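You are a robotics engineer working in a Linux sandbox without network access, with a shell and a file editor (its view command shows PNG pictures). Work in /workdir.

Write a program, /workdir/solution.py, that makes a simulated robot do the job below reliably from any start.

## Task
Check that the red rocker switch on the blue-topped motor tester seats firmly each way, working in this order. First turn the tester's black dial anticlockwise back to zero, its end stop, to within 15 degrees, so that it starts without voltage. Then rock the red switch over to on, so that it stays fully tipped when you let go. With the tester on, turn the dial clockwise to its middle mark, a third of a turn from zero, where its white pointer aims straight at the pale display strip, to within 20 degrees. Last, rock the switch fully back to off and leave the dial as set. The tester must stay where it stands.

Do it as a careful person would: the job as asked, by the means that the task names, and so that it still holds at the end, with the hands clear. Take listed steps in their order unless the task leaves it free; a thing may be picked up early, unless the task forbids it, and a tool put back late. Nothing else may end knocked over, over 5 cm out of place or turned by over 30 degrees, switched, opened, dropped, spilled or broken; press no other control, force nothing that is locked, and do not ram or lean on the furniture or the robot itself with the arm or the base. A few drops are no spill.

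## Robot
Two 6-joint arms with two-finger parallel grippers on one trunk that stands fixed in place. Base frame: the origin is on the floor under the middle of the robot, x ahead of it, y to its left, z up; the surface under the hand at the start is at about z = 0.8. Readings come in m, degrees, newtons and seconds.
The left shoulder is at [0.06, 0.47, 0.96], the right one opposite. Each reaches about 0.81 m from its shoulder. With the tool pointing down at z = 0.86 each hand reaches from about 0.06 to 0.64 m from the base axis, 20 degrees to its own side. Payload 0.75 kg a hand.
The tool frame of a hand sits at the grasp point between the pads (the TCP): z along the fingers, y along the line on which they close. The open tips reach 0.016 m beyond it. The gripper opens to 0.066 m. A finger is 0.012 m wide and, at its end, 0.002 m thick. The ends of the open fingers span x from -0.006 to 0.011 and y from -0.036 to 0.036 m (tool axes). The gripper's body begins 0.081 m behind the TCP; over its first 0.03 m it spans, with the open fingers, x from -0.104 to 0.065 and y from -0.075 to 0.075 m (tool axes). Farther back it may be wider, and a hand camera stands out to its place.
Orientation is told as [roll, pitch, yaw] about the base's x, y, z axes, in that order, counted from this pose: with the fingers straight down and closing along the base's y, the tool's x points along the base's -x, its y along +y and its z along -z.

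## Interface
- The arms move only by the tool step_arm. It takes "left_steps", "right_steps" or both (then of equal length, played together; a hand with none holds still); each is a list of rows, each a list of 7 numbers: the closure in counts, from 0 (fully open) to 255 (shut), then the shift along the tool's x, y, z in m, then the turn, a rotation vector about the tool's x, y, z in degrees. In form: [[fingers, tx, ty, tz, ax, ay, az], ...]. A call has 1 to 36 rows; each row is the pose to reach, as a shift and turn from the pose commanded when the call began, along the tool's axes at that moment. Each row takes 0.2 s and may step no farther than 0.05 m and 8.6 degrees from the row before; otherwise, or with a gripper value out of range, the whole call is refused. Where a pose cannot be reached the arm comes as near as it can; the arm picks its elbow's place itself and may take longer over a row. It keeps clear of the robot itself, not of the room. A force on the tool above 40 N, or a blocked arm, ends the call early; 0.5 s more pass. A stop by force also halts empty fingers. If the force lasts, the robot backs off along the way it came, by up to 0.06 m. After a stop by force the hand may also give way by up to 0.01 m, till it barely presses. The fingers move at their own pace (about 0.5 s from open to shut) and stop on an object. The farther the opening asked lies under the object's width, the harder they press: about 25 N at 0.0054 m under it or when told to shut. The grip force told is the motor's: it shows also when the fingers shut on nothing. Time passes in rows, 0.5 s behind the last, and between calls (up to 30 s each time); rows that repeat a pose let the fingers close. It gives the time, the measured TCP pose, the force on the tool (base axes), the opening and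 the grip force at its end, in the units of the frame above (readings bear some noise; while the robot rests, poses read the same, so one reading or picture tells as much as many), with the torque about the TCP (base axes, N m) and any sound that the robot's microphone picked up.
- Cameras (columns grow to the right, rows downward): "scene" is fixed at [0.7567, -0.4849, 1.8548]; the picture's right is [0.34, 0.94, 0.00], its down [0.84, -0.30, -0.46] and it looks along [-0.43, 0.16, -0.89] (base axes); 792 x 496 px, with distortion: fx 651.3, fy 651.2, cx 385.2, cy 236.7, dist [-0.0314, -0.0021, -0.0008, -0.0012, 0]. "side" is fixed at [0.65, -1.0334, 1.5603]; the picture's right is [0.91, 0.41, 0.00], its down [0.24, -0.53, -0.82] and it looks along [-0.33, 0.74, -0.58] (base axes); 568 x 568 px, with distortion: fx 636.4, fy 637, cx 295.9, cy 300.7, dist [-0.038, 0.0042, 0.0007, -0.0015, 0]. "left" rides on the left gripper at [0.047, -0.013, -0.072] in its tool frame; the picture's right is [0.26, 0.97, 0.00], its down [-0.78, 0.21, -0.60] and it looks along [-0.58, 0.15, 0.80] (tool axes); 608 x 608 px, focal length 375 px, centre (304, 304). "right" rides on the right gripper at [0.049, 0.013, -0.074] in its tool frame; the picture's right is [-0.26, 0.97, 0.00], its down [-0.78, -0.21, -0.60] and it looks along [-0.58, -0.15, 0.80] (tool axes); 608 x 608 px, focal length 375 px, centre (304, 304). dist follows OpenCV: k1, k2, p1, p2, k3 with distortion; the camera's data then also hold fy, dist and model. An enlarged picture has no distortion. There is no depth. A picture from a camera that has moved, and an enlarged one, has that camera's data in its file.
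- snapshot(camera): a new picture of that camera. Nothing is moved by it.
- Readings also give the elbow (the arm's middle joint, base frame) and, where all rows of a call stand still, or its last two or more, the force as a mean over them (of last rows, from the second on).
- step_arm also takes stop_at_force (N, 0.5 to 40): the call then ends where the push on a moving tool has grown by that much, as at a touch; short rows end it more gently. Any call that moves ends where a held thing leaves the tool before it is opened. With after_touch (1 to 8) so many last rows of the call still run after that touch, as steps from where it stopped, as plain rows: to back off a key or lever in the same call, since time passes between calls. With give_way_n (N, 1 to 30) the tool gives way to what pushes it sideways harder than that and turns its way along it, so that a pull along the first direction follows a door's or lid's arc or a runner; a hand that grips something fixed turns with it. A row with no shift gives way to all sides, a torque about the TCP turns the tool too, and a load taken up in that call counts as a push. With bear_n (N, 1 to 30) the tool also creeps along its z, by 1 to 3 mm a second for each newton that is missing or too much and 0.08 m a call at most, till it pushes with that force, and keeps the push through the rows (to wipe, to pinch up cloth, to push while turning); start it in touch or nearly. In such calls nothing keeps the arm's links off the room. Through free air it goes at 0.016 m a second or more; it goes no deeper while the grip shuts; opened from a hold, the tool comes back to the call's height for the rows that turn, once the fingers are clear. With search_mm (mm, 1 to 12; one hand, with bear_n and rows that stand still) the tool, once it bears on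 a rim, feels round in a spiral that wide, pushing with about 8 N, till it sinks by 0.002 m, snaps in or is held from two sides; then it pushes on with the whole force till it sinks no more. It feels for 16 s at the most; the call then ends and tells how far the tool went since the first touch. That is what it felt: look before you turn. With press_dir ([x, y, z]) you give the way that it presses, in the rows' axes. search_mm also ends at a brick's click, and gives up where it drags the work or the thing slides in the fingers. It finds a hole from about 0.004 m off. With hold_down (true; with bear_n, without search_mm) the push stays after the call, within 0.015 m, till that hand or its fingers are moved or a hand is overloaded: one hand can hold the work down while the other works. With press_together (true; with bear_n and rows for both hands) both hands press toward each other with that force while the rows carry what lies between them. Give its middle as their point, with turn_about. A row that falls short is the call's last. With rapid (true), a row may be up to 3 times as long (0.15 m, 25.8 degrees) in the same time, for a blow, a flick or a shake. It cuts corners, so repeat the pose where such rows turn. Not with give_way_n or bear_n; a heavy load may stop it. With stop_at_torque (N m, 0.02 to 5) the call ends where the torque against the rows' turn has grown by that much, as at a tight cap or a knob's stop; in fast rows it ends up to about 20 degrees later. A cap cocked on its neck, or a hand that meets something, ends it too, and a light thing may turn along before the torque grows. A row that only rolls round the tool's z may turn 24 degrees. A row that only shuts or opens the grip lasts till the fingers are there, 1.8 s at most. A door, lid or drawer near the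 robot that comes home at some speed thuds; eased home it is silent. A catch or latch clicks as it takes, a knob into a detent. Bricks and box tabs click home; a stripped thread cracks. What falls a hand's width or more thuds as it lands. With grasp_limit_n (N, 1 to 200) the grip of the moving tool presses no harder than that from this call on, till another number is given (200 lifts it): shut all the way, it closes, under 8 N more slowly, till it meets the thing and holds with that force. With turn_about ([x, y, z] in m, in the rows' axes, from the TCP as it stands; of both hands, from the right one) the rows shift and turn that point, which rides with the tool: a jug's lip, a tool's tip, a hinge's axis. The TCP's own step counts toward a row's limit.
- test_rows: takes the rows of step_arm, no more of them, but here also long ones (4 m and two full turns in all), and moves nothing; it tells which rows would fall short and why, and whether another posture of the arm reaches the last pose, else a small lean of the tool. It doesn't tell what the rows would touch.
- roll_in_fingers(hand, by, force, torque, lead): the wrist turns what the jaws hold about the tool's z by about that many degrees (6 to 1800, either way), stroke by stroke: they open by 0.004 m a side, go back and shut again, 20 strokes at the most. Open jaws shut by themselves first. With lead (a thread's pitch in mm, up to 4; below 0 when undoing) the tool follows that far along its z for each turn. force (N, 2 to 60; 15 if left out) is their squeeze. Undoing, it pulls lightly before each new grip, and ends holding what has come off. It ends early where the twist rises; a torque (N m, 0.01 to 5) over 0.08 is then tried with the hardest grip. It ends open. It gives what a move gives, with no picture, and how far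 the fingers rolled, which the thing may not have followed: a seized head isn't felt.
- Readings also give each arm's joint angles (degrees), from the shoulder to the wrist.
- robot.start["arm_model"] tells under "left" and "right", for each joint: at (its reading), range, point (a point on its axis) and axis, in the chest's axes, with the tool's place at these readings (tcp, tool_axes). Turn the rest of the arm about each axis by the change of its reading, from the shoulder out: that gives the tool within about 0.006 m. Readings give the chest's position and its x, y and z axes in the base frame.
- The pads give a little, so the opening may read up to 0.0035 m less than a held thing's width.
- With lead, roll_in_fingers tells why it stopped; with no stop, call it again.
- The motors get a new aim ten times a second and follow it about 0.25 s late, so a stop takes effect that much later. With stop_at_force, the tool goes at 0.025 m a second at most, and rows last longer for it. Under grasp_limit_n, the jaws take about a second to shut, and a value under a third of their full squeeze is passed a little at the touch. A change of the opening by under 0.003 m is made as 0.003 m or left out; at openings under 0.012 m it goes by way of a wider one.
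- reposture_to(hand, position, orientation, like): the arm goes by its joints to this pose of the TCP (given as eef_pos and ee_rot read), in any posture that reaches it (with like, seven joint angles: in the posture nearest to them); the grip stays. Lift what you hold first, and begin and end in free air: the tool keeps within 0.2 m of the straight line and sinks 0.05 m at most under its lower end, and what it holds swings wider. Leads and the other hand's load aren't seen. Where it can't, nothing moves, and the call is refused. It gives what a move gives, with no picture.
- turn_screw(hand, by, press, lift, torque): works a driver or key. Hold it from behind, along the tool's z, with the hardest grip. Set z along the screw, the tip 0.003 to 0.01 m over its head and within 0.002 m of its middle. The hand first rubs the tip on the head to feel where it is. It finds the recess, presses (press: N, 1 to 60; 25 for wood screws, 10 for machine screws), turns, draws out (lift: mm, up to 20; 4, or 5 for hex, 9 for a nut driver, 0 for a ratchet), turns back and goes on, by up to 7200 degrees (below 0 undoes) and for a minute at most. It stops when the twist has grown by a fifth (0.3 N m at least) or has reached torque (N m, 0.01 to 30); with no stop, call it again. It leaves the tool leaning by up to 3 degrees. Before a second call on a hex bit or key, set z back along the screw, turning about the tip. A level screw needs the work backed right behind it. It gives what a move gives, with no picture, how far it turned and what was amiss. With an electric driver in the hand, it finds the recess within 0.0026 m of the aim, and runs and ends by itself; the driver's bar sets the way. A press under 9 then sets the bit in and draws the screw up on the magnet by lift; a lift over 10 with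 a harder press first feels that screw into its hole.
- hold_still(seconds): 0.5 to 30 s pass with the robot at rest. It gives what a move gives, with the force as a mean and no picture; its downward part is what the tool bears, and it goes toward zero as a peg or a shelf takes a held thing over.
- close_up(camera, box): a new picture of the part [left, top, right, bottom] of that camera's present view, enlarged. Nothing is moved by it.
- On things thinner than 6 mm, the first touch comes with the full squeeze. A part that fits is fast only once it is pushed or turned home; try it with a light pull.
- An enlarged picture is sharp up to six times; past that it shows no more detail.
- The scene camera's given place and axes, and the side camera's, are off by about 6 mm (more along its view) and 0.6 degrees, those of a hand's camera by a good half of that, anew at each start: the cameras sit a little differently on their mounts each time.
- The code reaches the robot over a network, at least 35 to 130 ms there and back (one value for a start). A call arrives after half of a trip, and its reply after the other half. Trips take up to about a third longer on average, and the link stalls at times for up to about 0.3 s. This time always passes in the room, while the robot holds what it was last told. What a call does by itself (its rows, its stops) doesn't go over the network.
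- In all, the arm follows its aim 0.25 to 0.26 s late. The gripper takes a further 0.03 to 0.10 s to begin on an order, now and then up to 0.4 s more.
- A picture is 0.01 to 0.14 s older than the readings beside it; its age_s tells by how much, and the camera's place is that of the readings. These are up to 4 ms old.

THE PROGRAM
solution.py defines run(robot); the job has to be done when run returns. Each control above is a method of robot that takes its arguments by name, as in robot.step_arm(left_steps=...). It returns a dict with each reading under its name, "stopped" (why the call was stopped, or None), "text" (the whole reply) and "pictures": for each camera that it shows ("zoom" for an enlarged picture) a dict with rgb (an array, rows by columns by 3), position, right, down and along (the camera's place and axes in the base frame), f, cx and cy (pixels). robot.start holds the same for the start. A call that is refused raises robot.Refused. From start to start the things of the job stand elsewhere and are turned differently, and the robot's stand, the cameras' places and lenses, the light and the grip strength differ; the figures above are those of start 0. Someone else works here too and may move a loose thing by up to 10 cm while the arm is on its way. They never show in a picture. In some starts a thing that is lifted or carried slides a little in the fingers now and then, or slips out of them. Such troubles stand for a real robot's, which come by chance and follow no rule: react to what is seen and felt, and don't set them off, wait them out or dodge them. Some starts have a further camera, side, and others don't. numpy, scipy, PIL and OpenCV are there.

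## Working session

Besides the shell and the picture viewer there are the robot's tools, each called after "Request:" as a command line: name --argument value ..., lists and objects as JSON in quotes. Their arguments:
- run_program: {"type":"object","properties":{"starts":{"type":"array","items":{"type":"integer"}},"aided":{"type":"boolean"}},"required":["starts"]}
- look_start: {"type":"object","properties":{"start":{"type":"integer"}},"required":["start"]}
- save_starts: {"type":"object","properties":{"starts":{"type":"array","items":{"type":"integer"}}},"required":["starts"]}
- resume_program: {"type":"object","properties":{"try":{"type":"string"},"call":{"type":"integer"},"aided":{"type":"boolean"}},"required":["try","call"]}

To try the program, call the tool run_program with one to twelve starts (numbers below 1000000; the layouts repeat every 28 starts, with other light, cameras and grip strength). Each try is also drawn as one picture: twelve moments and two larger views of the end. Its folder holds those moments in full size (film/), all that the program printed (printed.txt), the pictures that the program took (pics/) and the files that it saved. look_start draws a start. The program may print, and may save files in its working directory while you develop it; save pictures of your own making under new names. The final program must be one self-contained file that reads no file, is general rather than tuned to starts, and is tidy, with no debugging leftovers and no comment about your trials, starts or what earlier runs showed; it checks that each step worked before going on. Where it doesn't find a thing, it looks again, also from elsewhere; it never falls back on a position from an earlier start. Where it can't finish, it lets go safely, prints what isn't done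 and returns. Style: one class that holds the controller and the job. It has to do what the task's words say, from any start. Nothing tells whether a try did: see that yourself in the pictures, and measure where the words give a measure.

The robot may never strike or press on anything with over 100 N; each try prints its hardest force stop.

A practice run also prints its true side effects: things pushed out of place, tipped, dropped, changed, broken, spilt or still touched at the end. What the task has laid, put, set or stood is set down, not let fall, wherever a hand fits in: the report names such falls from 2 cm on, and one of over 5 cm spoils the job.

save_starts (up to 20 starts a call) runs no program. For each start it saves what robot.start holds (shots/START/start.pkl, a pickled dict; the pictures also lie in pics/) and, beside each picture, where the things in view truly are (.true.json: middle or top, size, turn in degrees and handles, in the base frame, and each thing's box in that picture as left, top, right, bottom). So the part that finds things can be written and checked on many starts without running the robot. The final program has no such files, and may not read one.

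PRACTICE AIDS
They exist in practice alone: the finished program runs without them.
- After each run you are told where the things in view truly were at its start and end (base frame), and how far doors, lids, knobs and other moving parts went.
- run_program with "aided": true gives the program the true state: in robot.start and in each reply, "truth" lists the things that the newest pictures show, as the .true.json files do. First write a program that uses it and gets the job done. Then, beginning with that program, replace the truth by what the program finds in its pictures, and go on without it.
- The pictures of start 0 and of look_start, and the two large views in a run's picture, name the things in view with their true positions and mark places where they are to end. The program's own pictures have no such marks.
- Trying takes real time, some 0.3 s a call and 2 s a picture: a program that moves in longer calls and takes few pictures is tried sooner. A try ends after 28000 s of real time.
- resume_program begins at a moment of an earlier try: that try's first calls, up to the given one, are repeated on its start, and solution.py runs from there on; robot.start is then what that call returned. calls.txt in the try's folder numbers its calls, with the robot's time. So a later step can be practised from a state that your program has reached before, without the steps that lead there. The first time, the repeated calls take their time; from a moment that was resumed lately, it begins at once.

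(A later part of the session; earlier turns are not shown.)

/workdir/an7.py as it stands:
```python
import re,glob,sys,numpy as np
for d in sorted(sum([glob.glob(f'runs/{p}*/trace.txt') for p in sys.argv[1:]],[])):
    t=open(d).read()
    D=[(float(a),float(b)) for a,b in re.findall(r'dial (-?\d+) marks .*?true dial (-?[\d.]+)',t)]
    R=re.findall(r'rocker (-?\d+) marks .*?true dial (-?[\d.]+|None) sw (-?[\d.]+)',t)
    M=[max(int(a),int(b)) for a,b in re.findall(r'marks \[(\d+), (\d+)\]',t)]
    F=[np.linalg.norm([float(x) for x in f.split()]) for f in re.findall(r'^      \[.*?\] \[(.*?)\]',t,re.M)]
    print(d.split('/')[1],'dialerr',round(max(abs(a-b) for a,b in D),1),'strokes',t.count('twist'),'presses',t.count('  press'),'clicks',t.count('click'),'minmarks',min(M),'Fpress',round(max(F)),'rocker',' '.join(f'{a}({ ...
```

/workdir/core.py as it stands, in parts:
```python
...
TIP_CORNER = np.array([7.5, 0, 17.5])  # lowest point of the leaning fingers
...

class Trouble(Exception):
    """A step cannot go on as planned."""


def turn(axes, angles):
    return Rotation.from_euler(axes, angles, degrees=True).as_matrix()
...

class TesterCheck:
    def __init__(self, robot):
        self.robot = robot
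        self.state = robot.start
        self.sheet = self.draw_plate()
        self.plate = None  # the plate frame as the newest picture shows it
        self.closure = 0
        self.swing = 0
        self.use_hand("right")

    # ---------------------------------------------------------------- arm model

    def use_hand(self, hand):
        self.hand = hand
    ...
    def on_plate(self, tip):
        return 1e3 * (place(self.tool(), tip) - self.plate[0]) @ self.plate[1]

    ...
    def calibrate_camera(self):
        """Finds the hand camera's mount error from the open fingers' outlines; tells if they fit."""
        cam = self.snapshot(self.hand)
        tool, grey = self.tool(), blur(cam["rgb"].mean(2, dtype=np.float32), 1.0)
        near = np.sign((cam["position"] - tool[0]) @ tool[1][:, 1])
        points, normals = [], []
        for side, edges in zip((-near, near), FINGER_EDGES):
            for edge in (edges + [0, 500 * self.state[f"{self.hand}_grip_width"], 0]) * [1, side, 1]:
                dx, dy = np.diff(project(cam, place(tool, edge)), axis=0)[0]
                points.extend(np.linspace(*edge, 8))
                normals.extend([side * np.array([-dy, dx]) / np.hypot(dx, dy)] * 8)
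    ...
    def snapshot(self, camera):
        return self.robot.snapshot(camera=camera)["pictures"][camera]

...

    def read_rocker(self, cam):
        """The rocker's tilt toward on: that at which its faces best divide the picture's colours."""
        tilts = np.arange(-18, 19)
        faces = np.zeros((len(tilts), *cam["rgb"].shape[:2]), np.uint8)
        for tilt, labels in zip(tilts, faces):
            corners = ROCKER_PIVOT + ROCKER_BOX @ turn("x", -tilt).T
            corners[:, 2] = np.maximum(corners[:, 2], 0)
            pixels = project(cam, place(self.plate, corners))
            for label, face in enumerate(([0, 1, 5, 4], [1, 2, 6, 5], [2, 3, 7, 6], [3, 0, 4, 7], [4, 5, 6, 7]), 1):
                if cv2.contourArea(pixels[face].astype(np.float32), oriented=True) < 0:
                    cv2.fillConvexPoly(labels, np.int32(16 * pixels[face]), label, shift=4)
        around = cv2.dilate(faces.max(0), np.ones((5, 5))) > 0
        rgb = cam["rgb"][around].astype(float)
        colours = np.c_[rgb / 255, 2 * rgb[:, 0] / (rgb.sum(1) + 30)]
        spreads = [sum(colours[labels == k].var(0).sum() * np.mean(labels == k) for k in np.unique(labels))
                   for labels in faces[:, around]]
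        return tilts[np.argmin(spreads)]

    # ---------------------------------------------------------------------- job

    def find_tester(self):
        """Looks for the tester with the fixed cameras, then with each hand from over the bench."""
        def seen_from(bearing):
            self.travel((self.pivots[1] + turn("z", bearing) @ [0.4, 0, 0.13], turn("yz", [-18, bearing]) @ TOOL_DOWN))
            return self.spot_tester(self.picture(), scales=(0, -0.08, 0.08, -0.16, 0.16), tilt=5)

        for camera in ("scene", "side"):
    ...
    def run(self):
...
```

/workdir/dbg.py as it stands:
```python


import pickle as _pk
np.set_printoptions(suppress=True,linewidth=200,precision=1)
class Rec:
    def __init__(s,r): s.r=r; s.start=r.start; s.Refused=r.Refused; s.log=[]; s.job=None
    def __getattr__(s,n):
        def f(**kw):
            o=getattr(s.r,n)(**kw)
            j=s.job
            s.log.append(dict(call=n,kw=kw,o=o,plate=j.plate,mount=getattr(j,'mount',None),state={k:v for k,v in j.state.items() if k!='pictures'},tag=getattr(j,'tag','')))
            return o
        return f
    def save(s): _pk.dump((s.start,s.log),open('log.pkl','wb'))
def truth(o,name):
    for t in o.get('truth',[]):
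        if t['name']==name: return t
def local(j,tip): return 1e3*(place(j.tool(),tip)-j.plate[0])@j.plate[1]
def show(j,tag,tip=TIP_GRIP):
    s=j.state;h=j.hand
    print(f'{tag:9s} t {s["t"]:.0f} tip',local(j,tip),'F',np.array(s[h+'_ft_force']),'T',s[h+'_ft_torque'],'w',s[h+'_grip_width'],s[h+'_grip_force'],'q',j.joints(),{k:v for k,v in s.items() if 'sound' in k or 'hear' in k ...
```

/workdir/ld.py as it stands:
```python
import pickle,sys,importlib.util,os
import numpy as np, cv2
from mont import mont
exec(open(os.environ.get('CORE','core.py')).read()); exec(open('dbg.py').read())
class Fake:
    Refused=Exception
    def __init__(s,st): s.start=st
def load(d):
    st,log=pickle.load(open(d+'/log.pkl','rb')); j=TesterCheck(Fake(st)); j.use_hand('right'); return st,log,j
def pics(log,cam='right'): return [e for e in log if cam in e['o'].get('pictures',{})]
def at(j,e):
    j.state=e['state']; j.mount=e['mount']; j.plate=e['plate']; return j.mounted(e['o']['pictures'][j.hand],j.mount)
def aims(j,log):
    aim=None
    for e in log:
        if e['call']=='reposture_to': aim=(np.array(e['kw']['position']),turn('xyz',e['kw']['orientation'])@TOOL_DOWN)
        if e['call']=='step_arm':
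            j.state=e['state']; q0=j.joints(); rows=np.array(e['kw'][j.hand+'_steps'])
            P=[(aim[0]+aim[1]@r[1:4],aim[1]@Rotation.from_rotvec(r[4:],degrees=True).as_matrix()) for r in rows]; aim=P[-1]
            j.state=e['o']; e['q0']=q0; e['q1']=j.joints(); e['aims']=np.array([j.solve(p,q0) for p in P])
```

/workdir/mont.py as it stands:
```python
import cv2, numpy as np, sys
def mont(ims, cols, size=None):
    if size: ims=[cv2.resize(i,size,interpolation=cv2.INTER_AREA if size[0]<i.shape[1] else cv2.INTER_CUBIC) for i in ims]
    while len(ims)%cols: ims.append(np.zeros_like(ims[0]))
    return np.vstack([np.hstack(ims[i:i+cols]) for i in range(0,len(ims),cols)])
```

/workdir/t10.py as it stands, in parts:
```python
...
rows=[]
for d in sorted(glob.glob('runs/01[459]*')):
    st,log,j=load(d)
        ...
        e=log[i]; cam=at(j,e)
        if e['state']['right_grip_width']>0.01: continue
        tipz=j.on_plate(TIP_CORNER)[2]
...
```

Request:
run_program --starts '[23,20,12,27,126,13]' --aided true

```text
start 23: the program ran to its end; ended at 212 s after 141 calls; force stops 0; side effects: none; picture: runs/020_start23/film.png
truly, at the start (base frame, m): volts dial middle [0.558, -0.065, 0.861], turned to 60.0 degrees (shut 0.0, open 240.0); tester power switch middle [0.554, -0.009, 0.855], turned to -12.0 degrees (shut -12.0, open 12.0); blue rag middle [0.322, -0.802, 0.803], its own corners [[0.212, -0.686, 0.803], [0.223, -0.922, 0.803], [0.424, -0.915, 0.803], [0.413, -0.679, 0.803]], 100% lying open; foam swab middle [0.495, -0.792, 0.806], turned -87.0 degrees; cover screw middle [0.575, -0.668, 0.807], turned -135.0 degrees; felt oiler middle [0.478, -0.955, 0.807], turned -87.0 degrees; steel parts dish middle [0.585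, -0.665, 0.813], turned -90.0 degrees; cover screw middle [0.595, -0.684, 0.807], turned 100.0 degrees; cover screw middle [0.594, -0.643, 0.807], turned -130.0 degrees; star screwdriver middle [0.485, -0.516, 0.813], turned 0.0 degrees; motor tester middle [0.58, -0.07, 0.829], turned -90.0 degrees
truly, at the end (base frame, m): volts dial middle [0.558, -0.065, 0.861], turned to 118.0 degrees (shut 0.0, open 240.0); tester power switch middle [0.554, -0.009, 0.855], turned to -12.0 degrees (shut -12.0, open 12.0); blue rag middle [0.322, -0.802, 0.803], its own corners [[0.212, -0.686, 0.803], [0.223, -0.922, 0.803], [0.424, -0.915, 0.803], [0.413, -0.679, 0.803]], 100% lying open; foam swab middle [0.495, -0.792, 0.806], turned -87.0 degrees; cover screw middle [0.575, -0.668, 0.807], turned -135.0 degrees; felt oiler middle [0.478, -0.955, 0.807], turned -87.0 degrees; steel parts dish middle [0.585, -0.665, 0.813], turned -90.0 degrees; cover screw middle [0.595, -0.684, 0.807], turned 100.0 degrees; cover screw middle [0.594, -0.643, 0.807], turned -130.0 degrees; star screwdriver middle [0.485, -0.516, 0.813], turned 0.0 degrees; motor tester middle [0.58, -0.07, 0.829], turned -90.0 degrees
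truly, parts that move: volts dial turns from 0 (shut) to 240 (open) degrees: 60 at the start, -0 to 118 on the way, 118 at the end; tester power switch turns from -12 (shut) to 12 (open) degrees: -12 at the start, -12 to 12 on the way, -12 at the end; motor pulley turns from 0 (shut) to 360 (open) degrees: -0 at the start, -0 to -0 on the way, -0 at the end
Shifted sighting 290 -5
Attempt swing 0
Backing off: injected
Attempt swing 12
Backing off: injected
Attempt swing -12
Done: switched on and off, dial at its middle mark.
calls 141 t 211.6 maxF 22 mount [-2.9 -4.7  3.6 -0.3]

start 20: the program ran to its end; ended at 251 s after 182 calls; force stops 0; side effects: none; picture: runs/020_start20/film.png
truly, at the start (base frame, m): volts dial middle [0.609, -0.065, 0.861], turned to 60.0 degrees (shut 0.0, open 240.0); tester power switch middle [0.604, -0.009, 0.855], turned to -12.0 degrees (shut -12.0, open 12.0); left bench drawer middle [0.41, -0.059, 0.691], slid to 0.0 (shut 0.0, open 0.33)
truly, at the end (base frame, m): volts dial middle [0.608, -0.065, 0.861], turned to 114.8 degrees (shut 0.0, open 240.0); tester power switch middle [0.604, -0.009, 0.855], turned to -12.0 degrees (shut -12.0, open 12.0); left bench drawer middle [0.41, -0.059, 0.691], slid to 0.0 (shut 0.0, open 0.33); motor tester middle [0.63, -0.07, 0.829], turned -90.0 degrees
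truly, parts that move: volts dial turns from 0 (shut) to 240 (open) degrees: 60 at the start, -0 to 114.8 on the way, 114.8 at the end; tester power switch turns from -12 (shut) to 12 (open) degrees: -12 at the start, -12 to 12 on the way, -12 at the end; left bench drawer slides from 0 (shut) to 330 (open) mm: 0 at the start, 0 to 0 on the way, 0 at the end; motor pulley turns from 0 (shut) to 360 (open) degrees: -0 at the start, -0 to -0 on the way, -0 at the end
Shifted sighting 54 -8
Attempt swing 0
Backing off: the tester is out of reach
Attempt swing 12
Backing off: injected
Attempt swing -12
Backing off: injected
Attempt swing 0
Done: switched on and off, dial at its middle mark.
calls 182 t 251.0 maxF 26 mount [-6.   2.6 -0.2 -0.2]

start 12: the program ran to its end; ended at 253 s after 183 calls; force stops 0; side effects: none; picture: runs/020_start12/film.png
truly, at the start (base frame, m): volts dial middle [0.609, -0.115, 0.861], turned to 60.0 degrees (shut 0.0, open 240.0); tester power switch middle [0.604, -0.059, 0.855], turned to -12.0 degrees (shut -12.0, open 12.0); motor tester middle [0.63, -0.12, 0.829], turned -90.0 degrees; motor lead plug middle [0.599, -0.425, 0.806], turned 90.0 degrees; star screwdriver middle [0.535, -0.566, 0.813], turned 0.0 degrees
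truly, at the end (base frame, m): volts dial middle [0.608, -0.115, 0.861], turned to 121.4 degrees (shut 0.0, open 240.0); tester power switch middle [0.604, -0.059, 0.855], turned to -12.0 degrees (shut -12.0, open 12.0); motor tester middle [0.63, -0.12, 0.829], turned -90.0 degrees; motor lead plug middle [0.599, -0.425, 0.806], turned 90.0 degrees; star screwdriver middle [0.535, -0.566, 0.813], turned 0.0 degrees
truly, parts that move: volts dial turns from 0 (shut) to 240 (open) degrees: 60 at the start, 0.2 to 121.4 on the way, 121.4 at the end; tester power switch turns from -12 (shut) to 12 (open) degrees: -12 at the start, -12 to 12 on the way, -12 at the end; motor pulley turns from 0 (shut) to 360 (open) degrees: -0 at the start, -0 to -0 on the way, -0 at the end
Shifted sighting 28 -6
Attempt swing 0
Backing off: the tester is out of reach
Attempt swing 12
Backing off: injected
Attempt swing -12
Backing off: injected
Attempt swing 0
Done: switched on and off, dial at its middle mark.
calls 183 t 253.0 maxF 24 mount [-1.4  2.7  1.   0.2]

start 27: the program ran to its end; ended at 239 s after 177 calls; force stops 0; side effects: none; picture: runs/020_start27/film.png
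truly, at the start (base frame, m): volts dial middle [0.608, -0.065, 0.861], turned to 60.0 degrees (shut 0.0, open 240.0); tester power switch middle [0.604, -0.009, 0.855], turned to -12.0 degrees (shut -12.0, open 12.0); left bench drawer middle [0.41, -0.059, 0.691], slid to 0.0 (shut 0.0, open 0.33); motor tester middle [0.63, -0.07, 0.829], turned -90.0 degrees
truly, at the end (base frame, m): volts dial middle [0.608, -0.065, 0.861], turned to 120.1 degrees (shut 0.0, open 240.0); tester power switch middle [0.604, -0.009, 0.855], turned to -12.0 degrees (shut -12.0, open 12.0); left bench drawer middle [0.41, -0.059, 0.691], slid to 0.0 (shut 0.0, open 0.33); motor tester middle [0.63, -0.07, 0.829], turned -90.0 degrees
truly, parts that move: volts dial turns from 0 (shut) to 240 (open) degrees: 60 at the start, -0 to 120.1 on the way, 120.1 at the end; tester power switch turns from -12 (shut) to 12 (open) degrees: -12 at the start, -12 to 12 on the way, -12 at the end; left bench drawer slides from 0 (shut) to 330 (open) mm: 0 at the start, 0 to 0 on the way, 0 at the end; middle bench drawer slides from 0 (shut) to 330 (open) mm: 0 at the start, 0 to 0 on the way, 0 at the end
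Shifted sighting 226 14
Attempt swing 0
Backing off: the hand camera does not find the tester
Attempt swing 12
Backing off: injected
Attempt swing -12
Backing off: injected
Attempt swing 0
Done: switched on and off, dial at its middle mark.
calls 177 t 239.4 maxF 24 mount [-2.2 -0.6  0.9 -0. ]

start 126: the program ran to its end; ended at 232 s after 163 calls; force stops 0; side effects: none; picture: runs/020_start126/film.png
truly, at the start (base frame, m): volts dial middle [0.558, -0.065, 0.861], turned to 60.0 degrees (shut 0.0, open 240.0); tester power switch middle [0.554, -0.009, 0.855], turned to -12.0 degrees (shut -12.0, open 12.0); motor tester middle [0.58, -0.07, 0.829], turned -90.0 degrees; left bench drawer middle [0.36, -0.059, 0.691], slid to 0.0 (shut 0.0, open 0.33)
truly, at the end (base frame, m): volts dial middle [0.558, -0.065, 0.861], turned to 115.9 degrees (shut 0.0, open 240.0); tester power switch middle [0.554, -0.009, 0.855], turned to -12.0 degrees (shut -12.0, open 12.0); motor tester middle [0.58, -0.07, 0.829], turned -90.0 degrees; left bench drawer middle [0.36, -0.059, 0.691], slid to 0.0 (shut 0.0, open 0.33)
truly, parts that move: volts dial turns from 0 (shut) to 240 (open) degrees: 60 at the start, -0 to 125.1 on the way, 115.9 at the end; tester power switch turns from -12 (shut) to 12 (open) degrees: -12 at the start, -12 to 12 on the way, -12 at the end; left bench drawer slides from 0 (shut) to 330 (open) mm: 0 at the start, 0 to 0 on the way, 0 at the end
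Shifted sighting 174 1
Attempt swing 0
Backing off: injected
Attempt swing -12
Backing off: injected
Attempt swing 12
Done: switched on and off, dial at its middle mark.
calls 163 t 232.4 maxF 27 mount [-1.3  2.8  2.4  0.1]

start 13: the program ran to its end; ended at 225 s after 157 calls; force stops 0; side effects: none; picture: runs/020_start13/film.png
truly, at the start (base frame, m): volts dial middle [0.608, -0.115, 0.861], turned to 60.0 degrees (shut 0.0, open 240.0); tester power switch middle [0.604, -0.059, 0.855], turned to -12.0 degrees (shut -12.0, open 12.0); left bench drawer middle [0.41, -0.109, 0.691], slid to 0.0 (shut 0.0, open 0.33); motor tester middle [0.63, -0.12, 0.829], turned -90.0 degrees
truly, at the end (base frame, m): volts dial middle [0.608, -0.115, 0.861], turned to 120.1 degrees (shut 0.0, open 240.0); tester power switch middle [0.604, -0.059, 0.855], turned to -12.0 degrees (shut -12.0, open 12.0); left bench drawer middle [0.41, -0.109, 0.691], slid to 0.0 (shut 0.0, open 0.33); motor tester middle [0.63, -0.12, 0.829], turned -90.0 degrees
truly, parts that move: volts dial turns from 0 (shut) to 240 (open) degrees: 60 at the start, -0 to 120.1 on the way, 120.1 at the end; tester power switch turns from -12 (shut) to 12 (open) degrees: -12 at the start, -12 to 12 on the way, -12 at the end; left bench drawer slides from 0 (shut) to 330 (open) mm: 0 at the start, 0 to 0 on the way, 0 at the end
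Shifted sighting 167 -7
Attempt swing 0
Backing off: injected
Attempt swing 12
Backing off: injected
Attempt swing -12
Done: switched on and off, dial at its middle mark.
calls 157 t 224.8 maxF 25 mount [ 2.4  2.7 -3.7  0.1]
```

```bash
cd /workdir && python an7.py 020 | cut -c1-130 && cat > t11.py <<'EOF'
from ld import *
import glob,textwrap
src=open('core.py').read()
a=src.index('    def read_rocker'); b=src.index('    # ---------------------------------------------------------------------- job')
code=textwrap.dedent(src[a:b]).replace("return tilts[np.argmin(spreads)]","k=np.argmin(spreads); m=faces[k,around]>0; return tilts[k], colours[m,3].mean(), colours[~m,3].mean(), m.sum()")
ns=dict(globals()); exec(code,ns); f=ns['read_rocker']
R=[]
for d in sorted(glob.glob('runs/01[459]*')+glob.glob('runs/020*')):
    st,log,j=load(d)
    for i,e in enumerate(log):
        if e['call']=='snapshot' and 'right' in e['o']['pictures'] and e['state']['right_grip_width']<0.01:
            cam=at(j,e); j.plate=log[i+1]['plate']
            if j.on_plate(TIP_CORNER)[2]>34: R.append(f(j,cam))
R=np.array(R); np.set_printoptions(precision=2)
print(len(R)); print('in',np.percentile(R[:,1],[0,5,50,100]),'out',np.percentile(R[:,2],[0,50,95,100]),'diff',np.percentile(R[:,1]-R[:,2],[0,5,50]),'px',R[:,3].min())
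print(np.unique(R[:,0],return_counts=True))
EOF
python t11.py
```

```text
020_start12 dialerr 1.6 strokes 7 presses 2 clicks 2 minmarks 8 Fpress 16 rocker -12(-12.0,d0.2) 12(12.0,d0.2) 12(12.0,d121.4) -13
020_start126 dialerr 1.7 strokes 6 presses 2 clicks 2 minmarks 8 Fpress 9 rocker -16(-12.0,d-0.0) 13(12.0,d0.0) 12(12.0,d115.9) -1
020_start13 dialerr 2.1 strokes 6 presses 2 clicks 2 minmarks 9 Fpress 13 rocker -14(-12.0,d-0.0) 12(12.0,d0.0) 12(12.0,d120.1) -1
020_start20 dialerr 3.2 strokes 8 presses 2 clicks 2 minmarks 8 Fpress 20 rocker -14(-12.0,d-0.0) 12(12.0,d0.0) 12(12.0,d114.8) -1
020_start23 dialerr 1.2 strokes 5 presses 2 clicks 2 minmarks 5 Fpress 14 rocker -12(-12.0,d-0.0) 9(12.0,d0.0) 12(12.0,d118.0) -14
020_start27 dialerr 1.9 strokes 8 presses 2 clicks 2 minmarks 9 Fpress 17 rocker -15(-12.0,d-0.0) 12(12.0,d0.0) 12(12.0,d120.1) -1
92
in [0.69 0.75 0.96 1.13] out [0.18 0.3  0.44 0.53] diff [0.22 0.32 0.66] px 1455.0
(array([-16., -15., -14., -13., -12.,   9.,  10.,  11.,  12.,  13.,  14.]), array([ 5,  4, 14, 20,  5,  1,  1, 10, 20, 10,  2]))
```

```bash
cd /workdir && python - <<'EOF'
s=open('core.py').read()
s=s.replace('''        return tilts[np.argmin(spreads)]
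''','''        best = np.argmin(spreads)
        inside = faces[best, around] > 0
        if not inside.any() or colours[inside, 3].mean() < colours[~inside, 3].mean() + 0.1:
            raise Trouble("the red rocker cannot be made out")
        return tilts[best]
''')
s=s.replace('''class Trouble(Exception):
    """A step cannot go on as planned."""


''','')
s=s.replace('Trouble','RuntimeError')
s=s.replace('''class TesterCheck:
''','''class TesterCheck:
    """Does the job with one hand, steered by that hand's camera.

    A step that cannot go on raises RuntimeError; the hand then backs off and comes again."""

''')
open('core.py','w').write(s)
EOF
sed -i 's/^import pickle as _pk/import pickle as _pk\nTrouble=RuntimeError/' dbg.py
cat > build.sh <<'EOF'
#!/bin/bash
cd /workdir; ( cat core.py; printf '\n\ndef run(robot):\n    TesterCheck(robot).run()\n' ) > solution.py
EOF
chmod +x build.sh && ./build.sh && python -m pyflakes solution.py 2>&1 | head; awk 'length>120{print FNR": "length}' solution.py; sed -n 1,300p solution.py
```

```text
python3.13: No module named pyflakes
34: 121
199: 129
203: 132
254: 125
278: 127
293: 127
371: 127
"""Checks the rocker switch of the motor tester: dial to zero, switch on, dial to 6, switch off."""
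import cv2
import numpy as np
from scipy.ndimage import map_coordinates
from scipy.optimize import least_squares
from scipy.spatial.transform import Rotation

# The tester, in its plate frame (mm): origin on the dial's axis in the blue top,
# x along the print, y toward the display strip, z up.
GLYPHS = [  # character, middle x, middle y, width, height, stroke
    ("0", -24.2, -14.0, 6.4, 9.3, 1.7), ("3", -24.2, 14.0, 6.6, 9.3, 1.7),
    ("6", 0.0, 28.2, 6.5, 9.4, 1.7), ("9", 24.2, 14.0, 6.4, 9.3, 1.7),
    ("1", 21.3, -14.2, 2.9, 6.3, 1.2), ("2", 26.6, -14.1, 4.4, 6.4, 1.2),
    ("M", 49.6, -15.7, 6.2, 6.4, 0.9), ("O", 56.9, -15.7, 6.2, 6.6, 0.9),
    ("T", 63.1, -15.7, 5.2, 6.2, 0.9), ("O", 69.1, -15.7, 6.3, 6.6, 0.9),
    ("R", 76.0, -15.8, 5.3, 6.3, 0.9),
    ("M", -68.2, -31.3, 7.5, 7.3, 1.0), ("A", -60.4, -31.3, 7.3, 7.3, 1.0),
    ("I", -55.5, -31.3, 1.1, 7.3, 1.0), ("N", -50.0, -31.3, 6.3, 7.3, 1.0),
    ("S", -42.8, -31.3, 6.1, 7.7, 1.0),
    ("V", -13.3, -31.3, 6.6, 7.3, 1.0), ("O", -6.0, -31.4, 7.0, 7.7, 1.0),
    ("L", 1.1, -31.4, 4.9, 7.3, 1.0), ("T", 6.1, -31.4, 5.9, 7.3, 1.0),
    ("S", 12.7, -31.4, 6.0, 7.7, 1.0),
]
STRIP = (-68.8, 41.4, 56.0, 63.6)  # left, bottom, right, top
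SHEET = (-90, -50, 100, 80)        # the area drawn of the plate
PLATE_HEIGHT = 0.052               # m over the bench
BENCH_Z = 0.8
PRINT_RADIUS = 110                 # from the dial's axis to the farthest print
KNOB_GRIP = np.array([0, 0, 18.5])
POINTER = (2.5, 10.6, 1.1, 20.2)   # inner and outer radius, half width, height
ZERO_MARK = 210                    # direction of the dial's zero, in degrees from x
MIDDLE = 120                       # degrees from zero to the middle mark
ROCKER_PIVOT = np.array([-56.0, -3.2, 0.0])
ROCKER_BOX = np.array([[x, y, z] for z in (0, 6.6) for x, y in ((-6.5, -10.5), (6.5, -10.5), (6.5, 10.5), (-6.5, 10.5))])
ROCKER_TILT = 12                   # degrees, when fully tipped
ON, OFF = 1, -1                    # the end of the rocker, along y, that is pressed down

# The gripper, in the tool frame (mm). Outline edges of each finger's end, with y
# counted outward from its pad; the first set is the finger farther from the camera.
FINGER_EDGES = np.array([
    [[[10.3, 6, 4.3], [7.6, 2.5, 15.8]], [[6.5, .4, 18.3], [0, .4, 18.3]], [[-3.6, .4, 15.8], [-6.4, .4, 2.3]]],
    [[[10.6, 6, 4.3], [7.8, 2.5, 15.8]], [[6.5, .4, 18.3], [0, .4, 18.3]], [[-3.3, .4, 15.8], [-4.4, .4, 2.3]]],
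])
TIP_GRIP = np.array([0, 0, 13.5])      # where the pads take the knob
TIP_CORNER = np.array([7.5, 0, 17.5])  # lowest point of the leaning fingers
AROUND_KNOB, SHUT = 116, 255           # closures
TOOL_DOWN = np.diag([-1.0, 1.0, -1.0])
JOINTS = [0, 1, 3, 4, 5, 6]  # the readings' entries that are real joints
MIN_BEND = 42                # degrees kept in the elbow, where the arm is well behaved
SWINGS = (0, -12, 12) * 3    # degrees to the side from which each attempt comes, for another view


def turn(axes, angles):
    return Rotation.from_euler(axes, angles, degrees=True).as_matrix()


def place(frame, points):
    """Base coordinates (m) of points given in mm in a frame (origin, axes)."""
    return frame[0] + 1e-3 * np.asarray(points) @ frame[1].T


def project(cam, points):
    d = points - cam["position"]
    depth = np.maximum(d @ cam["along"], 1e-3)
    x, y = d @ cam["right"] / depth, d @ cam["down"] / depth
    if cam.get("dist") is not None:
        k1, k2, p1, p2, k3 = cam["dist"]
        r = np.minimum(x * x + y * y, 1.5)
        s = 1 + r * (k1 + r * (k2 + r * k3))
        x, y = (x * s + 2 * p1 * x * y + p2 * (r + 2 * x * x),
                y * s + 2 * p2 * x * y + p1 * (r + 2 * y * y))
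    return np.stack([cam["cx"] + cam["f"] * x, cam["cy"] + cam.get("fy", cam["f"]) * y], -1) - 0.5


def sample(image, pixels, order=1):
    return map_coordinates(image, [pixels[..., 1], pixels[..., 0]], order=order, mode="nearest")


def flatten(cam, image, frame, area, res):
    """The picture as seen square on a frame's xy plane, and where the picture covers it."""
    x, y = np.meshgrid(np.arange(area[0], area[2], res) + res / 2, np.arange(area[3], area[1], -res) - res / 2)
    uv = project(cam, place(frame, np.stack([x, y, 0 * x], -1))).astype(np.float32)
    covered = ((uv >= 0) & (uv <= np.array(image.shape[1::-1]) - 1)).all(-1)
    return cv2.remap(image, uv[..., 0], uv[..., 1], cv2.INTER_LINEAR, borderMode=cv2.BORDER_REPLICATE), covered


def blur(image, sigma):
    return cv2.GaussianBlur(image, (0, 0), sigma)


def detail(image, res):
    """Print-sized detail, scaled to the local contrast."""
    band = blur(image, 0.9 / res) - blur(image, 3.5 / res)
    return band / np.sqrt(blur(band * band, 5 / res) + 25)


class TesterCheck:
    """Does the job with one hand, steered by that hand's camera.

    A step that cannot go on raises RuntimeError; the hand then backs off and comes again."""

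    def __init__(self, robot):
        self.robot = robot
        self.state = robot.start
        self.sheet = self.draw_plate()
        self.plate = None  # the plate frame as the newest picture shows it
        self.closure = 0
        self.swing = 0
        self.use_hand("right")

    # ---------------------------------------------------------------- arm model

    def use_hand(self, hand):
        self.hand = hand
        model = self.robot.start["arm_model"][hand]
        chest, axes = np.array(self.state["chest position"]), np.array(self.state["chest axes"])
        self.home = np.array(model["at"])[JOINTS]
        self.pivots = chest + np.array(model["point"])[JOINTS] @ axes
        self.axes = np.array(model["axis"])[JOINTS] @ axes
        self.axes /= np.linalg.norm(self.axes, axis=1, keepdims=True)
        self.home_tool = (chest + np.array(model["tcp"]) @ axes,
                          Rotation.from_matrix((np.array(model["tool_axes"]) @ axes).T).as_matrix())
        # How far each joint's aim must lead it (degrees) to move it down or up its scale.
        self.lead = np.array([[-0.1, -3.0, -0.9, -0.25, -0.4, -0.15], [0.1, -0.35, 0.6, 0.25, 0.1, 0.15]])
        self.aim = None  # the commanded pose
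        self.mount = np.zeros(4)  # hand camera's error: shift (mm, tool axes) and roll (degrees)

    def tool(self):
        return np.array(self.state[f"{self.hand}_eef_pos"]), turn("xyz", self.state[f"{self.hand}_ee_rot"]) @ TOOL_DOWN

    def joints(self):
        return self.solve(self.tool(), np.array(self.state[f"{self.hand}_joint angles"])[JOINTS])

    def forward(self, q):
        """Tool pose and Jacobian at these joint angles."""
        rot, shift, lines = np.eye(3), np.zeros(3), []
        for axis, pivot, angle in zip(self.axes, self.pivots, q - self.home):
            lines.append((rot @ axis, rot @ pivot + shift))
            step = Rotation.from_rotvec(axis * angle, degrees=True).as_matrix()
            shift, rot = shift + rot @ (pivot - step @ pivot), rot @ step
        tcp = rot @ self.home_tool[0] + shift
        return (tcp, rot @ self.home_tool[1]), np.array([np.r_[np.cross(a, tcp - p), a] for a, p in lines]).T

    def solve(self, pose, q):
        q = np.array(q, float)
        for _ in range(80):
            (tcp, rot), jac = self.forward(q)
            miss = np.r_[pose[0] - tcp, Rotation.from_matrix(pose[1] @ rot.T).as_rotvec()]
            if np.abs(miss).max() < 1e-5:
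                return q
            step = np.degrees(np.linalg.solve(jac.T @ jac + 1e-6 * np.eye(6), jac.T @ miss))
            q += step * min(1, 10 / np.abs(step).max())
        raise RuntimeError("a pose is out of reach")

    def leaning(self, point, tip, least=22):
        """The most upright tool axes with which `tip` reaches a plate point at a good elbow bend."""
        target = place(self.plate, point)
        shoulder, elbow, wrist = self.pivots[[1, 2, 4]]
        reach = (np.linalg.norm(elbow - shoulder) + np.linalg.norm(wrist - elbow)) * np.cos(np.radians(MIN_BEND / 2))
        hand_length = np.linalg.norm(self.home_tool[0] - wrist)
        out = (target - shoulder) @ self.plate[1]
        bearing = np.degrees(np.arctan2(out[1], out[0])) + self.swing
        for lean in np.arange(least, 58, 0.5):
            rot = self.plate[1] @ turn("yz", [-lean, bearing]) @ TOOL_DOWN
            if np.linalg.norm(target - rot @ (1e-3 * tip + [0, 0, hand_length]) - shoulder) < reach:
                return rot
        raise RuntimeError("the tester is out of reach")

    def on_plate(self, tip):
        return 1e3 * (place(self.tool(), tip) - self.plate[0]) @ self.plate[1]

    def outward(self, rot):
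        """The level part of the fingers' direction, in the plate frame."""
        return (rot[:, 2] @ self.plate[1]) * [1, 1, 0]

    def pose_for(self, point, tip, rot):
        return place(self.plate, point) - 1e-3 * rot @ tip, rot

    # ------------------------------------------------------------------- motion

    def take(self, reply):
        self.state = reply
        if reply["stopped"]:
            raise RuntimeError(f"the arm stopped: {reply['stopped']}")

    def travel(self, pose):
        """Goes through free air to a pose; this also fixes the commanded pose."""
        like = np.insert(self.solve(pose, self.joints()), 2, 0)
        angles = Rotation.from_matrix(pose[1] @ TOOL_DOWN).as_euler("xyz", degrees=True)
        self.take(self.robot.reposture_to(hand=self.hand, position=pose[0].tolist(),
                                          orientation=angles.tolist(), like=like.tolist()))
        self.aim = pose

    def play(self, aims, **options):
        """Sends a row for each set of joint aims, and more between those that lie far apart."""
        poses, last = [self.aim], self.solve(self.aim, aims[0])
        for q in aims:
            tcp, rot = self.forward(q)[0]
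            length = max(np.linalg.norm(tcp - poses[-1][0]) / 0.03, Rotation.from_matrix(rot.T @ poses[-1][1]).magnitude() / 0.1)
            poses += [self.forward(v)[0] for v in np.linspace(last, q, int(length) + 2)[1:]]
            last = q
        (start, rot), self.aim = poses[0], poses[-1]
        self.step([[*(p - start) @ rot, *Rotation.from_matrix(rot.T @ r).as_rotvec(degrees=True)] for p, r in poses[1:]], **options)

    def step(self, moves, **options):
        rows = [[self.closure, *map(float, move)] for move in moves]
        self.take(self.robot.step_arm(**{f"{self.hand}_steps": rows}, **options))

    def grip(self, closure, force=10):
        """Moves the fingers alone and waits till they rest; gives their opening."""
        self.closure = closure
        self.step(np.zeros((1, 6)), grasp_limit_n=force)
        self.step(np.zeros((3, 6)))
        return self.state[f"{self.hand}_grip_width"]

    def drive(self, goal, pace=0.015):
        """Moves the joints to `goal`, leading each by its friction, and leaves them without strain."""
        q = self.joints()
        moves = np.abs(goal - q) > 0.06
        side = (goal > q).astype(int)
        slack = self.lead.mean(0)
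        lead = np.where(moves, self.lead[side, range(6)], slack)
        distance = np.linalg.norm(self.forward(goal)[0][0] - self.tool()[0])
        count = int(min(20, max(distance / pace, np.abs(goal - q).max() / 4)) + 1)
        self.play([*np.linspace(q + lead, goal + lead, count + 1), goal + lead, goal + lead, goal + slack])
        short = np.clip(goal - self.joints(), -0.6, 0.6)
        self.lead[side, range(6)] += 0.6 * short * moves

    def settle(self, pose, within, tries):
        """Brings the read pose to within so many mm of `pose`, twice that in height."""
        for _ in range(tries):
            q = self.joints()
            goal = self.solve(pose, q)
            if abs(goal[2] - q[2]) < 1:  # the elbow is too sticky for small moves, so the others make up for it
                jac = self.forward(q)[1] * [[1], [1], [1], [0.03], [0.03], [0.03]]
                goal = q + np.linalg.lstsq(jac * [1, 1, 0, 1, 1, 1], jac @ (goal - q), rcond=1e-6)[0]
            self.drive(goal)
            if np.linalg.norm((self.tool()[0] - pose[0]) * [1e3, 1e3, 500]) < within:
                return

    # ------------------------------------------------------------------- vision

    @staticmethod
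    def draw_plate():
        """The plate's print at 0.1 mm a pixel."""
        def pixel(x, y):
            return round(10 * (x - SHEET[0])), round(10 * (SHEET[3] - y))

        sheet = np.zeros(pixel(SHEET[2], SHEET[1])[::-1], np.uint8)
        for char, x, y, width, height, stroke in GLYPHS:
            glyph = cv2.putText(np.zeros((200, 200), np.uint8), char, (30, 170), cv2.FONT_HERSHEY_SIMPLEX, 6, 255)
            rows, cols = ((v - (v.min() + v.max()) / 2) / max(np.ptp(v), 1) for v in np.nonzero(glyph))
            for row, col in zip(rows, cols):
                cv2.circle(sheet, pixel(x + col * (width - stroke), y - row * (height - stroke)), round(5 * stroke), 255, -1)
        cv2.rectangle(sheet, pixel(*STRIP[:2]), pixel(*STRIP[2:]), 200, -1)
        return sheet.astype(np.float32)

    def sheet_at(self, res):
        return cv2.resize(self.sheet, None, fx=0.1 / res, fy=0.1 / res, interpolation=cv2.INTER_AREA)

    def search_plate(self, cam, guess, reach, turns, scales=(0,), res=1.0):
        """Best match of the whole print within `reach` mm of a guessed frame."""
        sheet, models = detail(self.sheet_at(res), res), []
        dial, size = np.array([-SHEET[0], SHEET[3]]) / res - 0.5, round(2 * PRINT_RADIUS / res)
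        for angle in turns:
            warp = cv2.getRotationMatrix2D(dial.tolist(), float(angle), 1)
            warp[:, 2] += (size - 1) / 2 - dial
            models.append(cv2.warpAffine(sheet, warp, (size, size)))
        best, found = -np.inf, guess
        for scale in scales:
            frame = guess[0] + scale * (cam["position"] - guess[0]), guess[1]
            area = (reach + size * res / 2) * np.array([-1, -1, 1, 1])
            flat, covered = flatten(cam, cam["rgb"][..., 0].astype(np.float32), frame, area, res)
            flat = detail(flat, res) * covered
            for angle, model in zip(turns, models):
                _, score, _, (col, row) = cv2.minMaxLoc(cv2.matchTemplate(flat, model, cv2.TM_CCORR))
                if score > best:
                    best, found = score, (place(frame, [col * res - reach, reach - row * res, 0]), guess[1] @ turn("z", angle))
        return found

    def match_marks(self, cam, frame, reach, res=0.25):
        """Plate points, their pixels and weights, for each mark found within `reach` mm."""
        def peak(a):
            return (a[0] - a[2]) / (2 * (a[0] - 2 * a[1] + a[2]) - 1e-9)

        flat, covered = flatten(cam, cam["rgb"][..., 0].astype(np.float32), frame, SHEET, res)
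        model, n = blur(self.sheet_at(res), 0.4 / res), round(reach / res)
        flat, model = (image - blur(image, 3 / res) for image in (flat, model))  # takes out the slope of a glare
        marks = [(x, y, max(w / 2 + 1.5, 4.5), h / 2 + 1.2) for _, x, y, w, h, _ in GLYPHS]
        marks += [(x, y, 5, 5) for x in STRIP[::2] for y in STRIP[1::2]]
        found = []
        for x, y, w, h in marks:
            c0, c1, r0, r1 = (round(v / res) for v in (x - w - SHEET[0], x + w - SHEET[0], SHEET[3] - y - h, SHEET[3] - y + h))
            scores = cv2.matchTemplate(flat[r0 - n:r1 + n, c0 - n:c1 + n], model[r0:r1, c0:c1], cv2.TM_CCOEFF_NORMED)
            _, score, _, (col, row) = cv2.minMaxLoc(scores)
            if covered[r0:r1, c0:c1].all() and score > 0.6 and 0 < row < 2 * n and 0 < col < 2 * n:
                dx, dy = col - n + peak(scores[row, col - 1:col + 2]), row - n + peak(scores[row - 1:row + 2, col])
                pixel = project(cam, place(frame, [x + dx * res, y - dy * res, 0]))
                found.append([x, y, 0, *pixel, min(1, (score - 0.45) / 0.35)])
        return np.split(np.reshape(found, (-1, 6)), [3, 5], axis=1)
```

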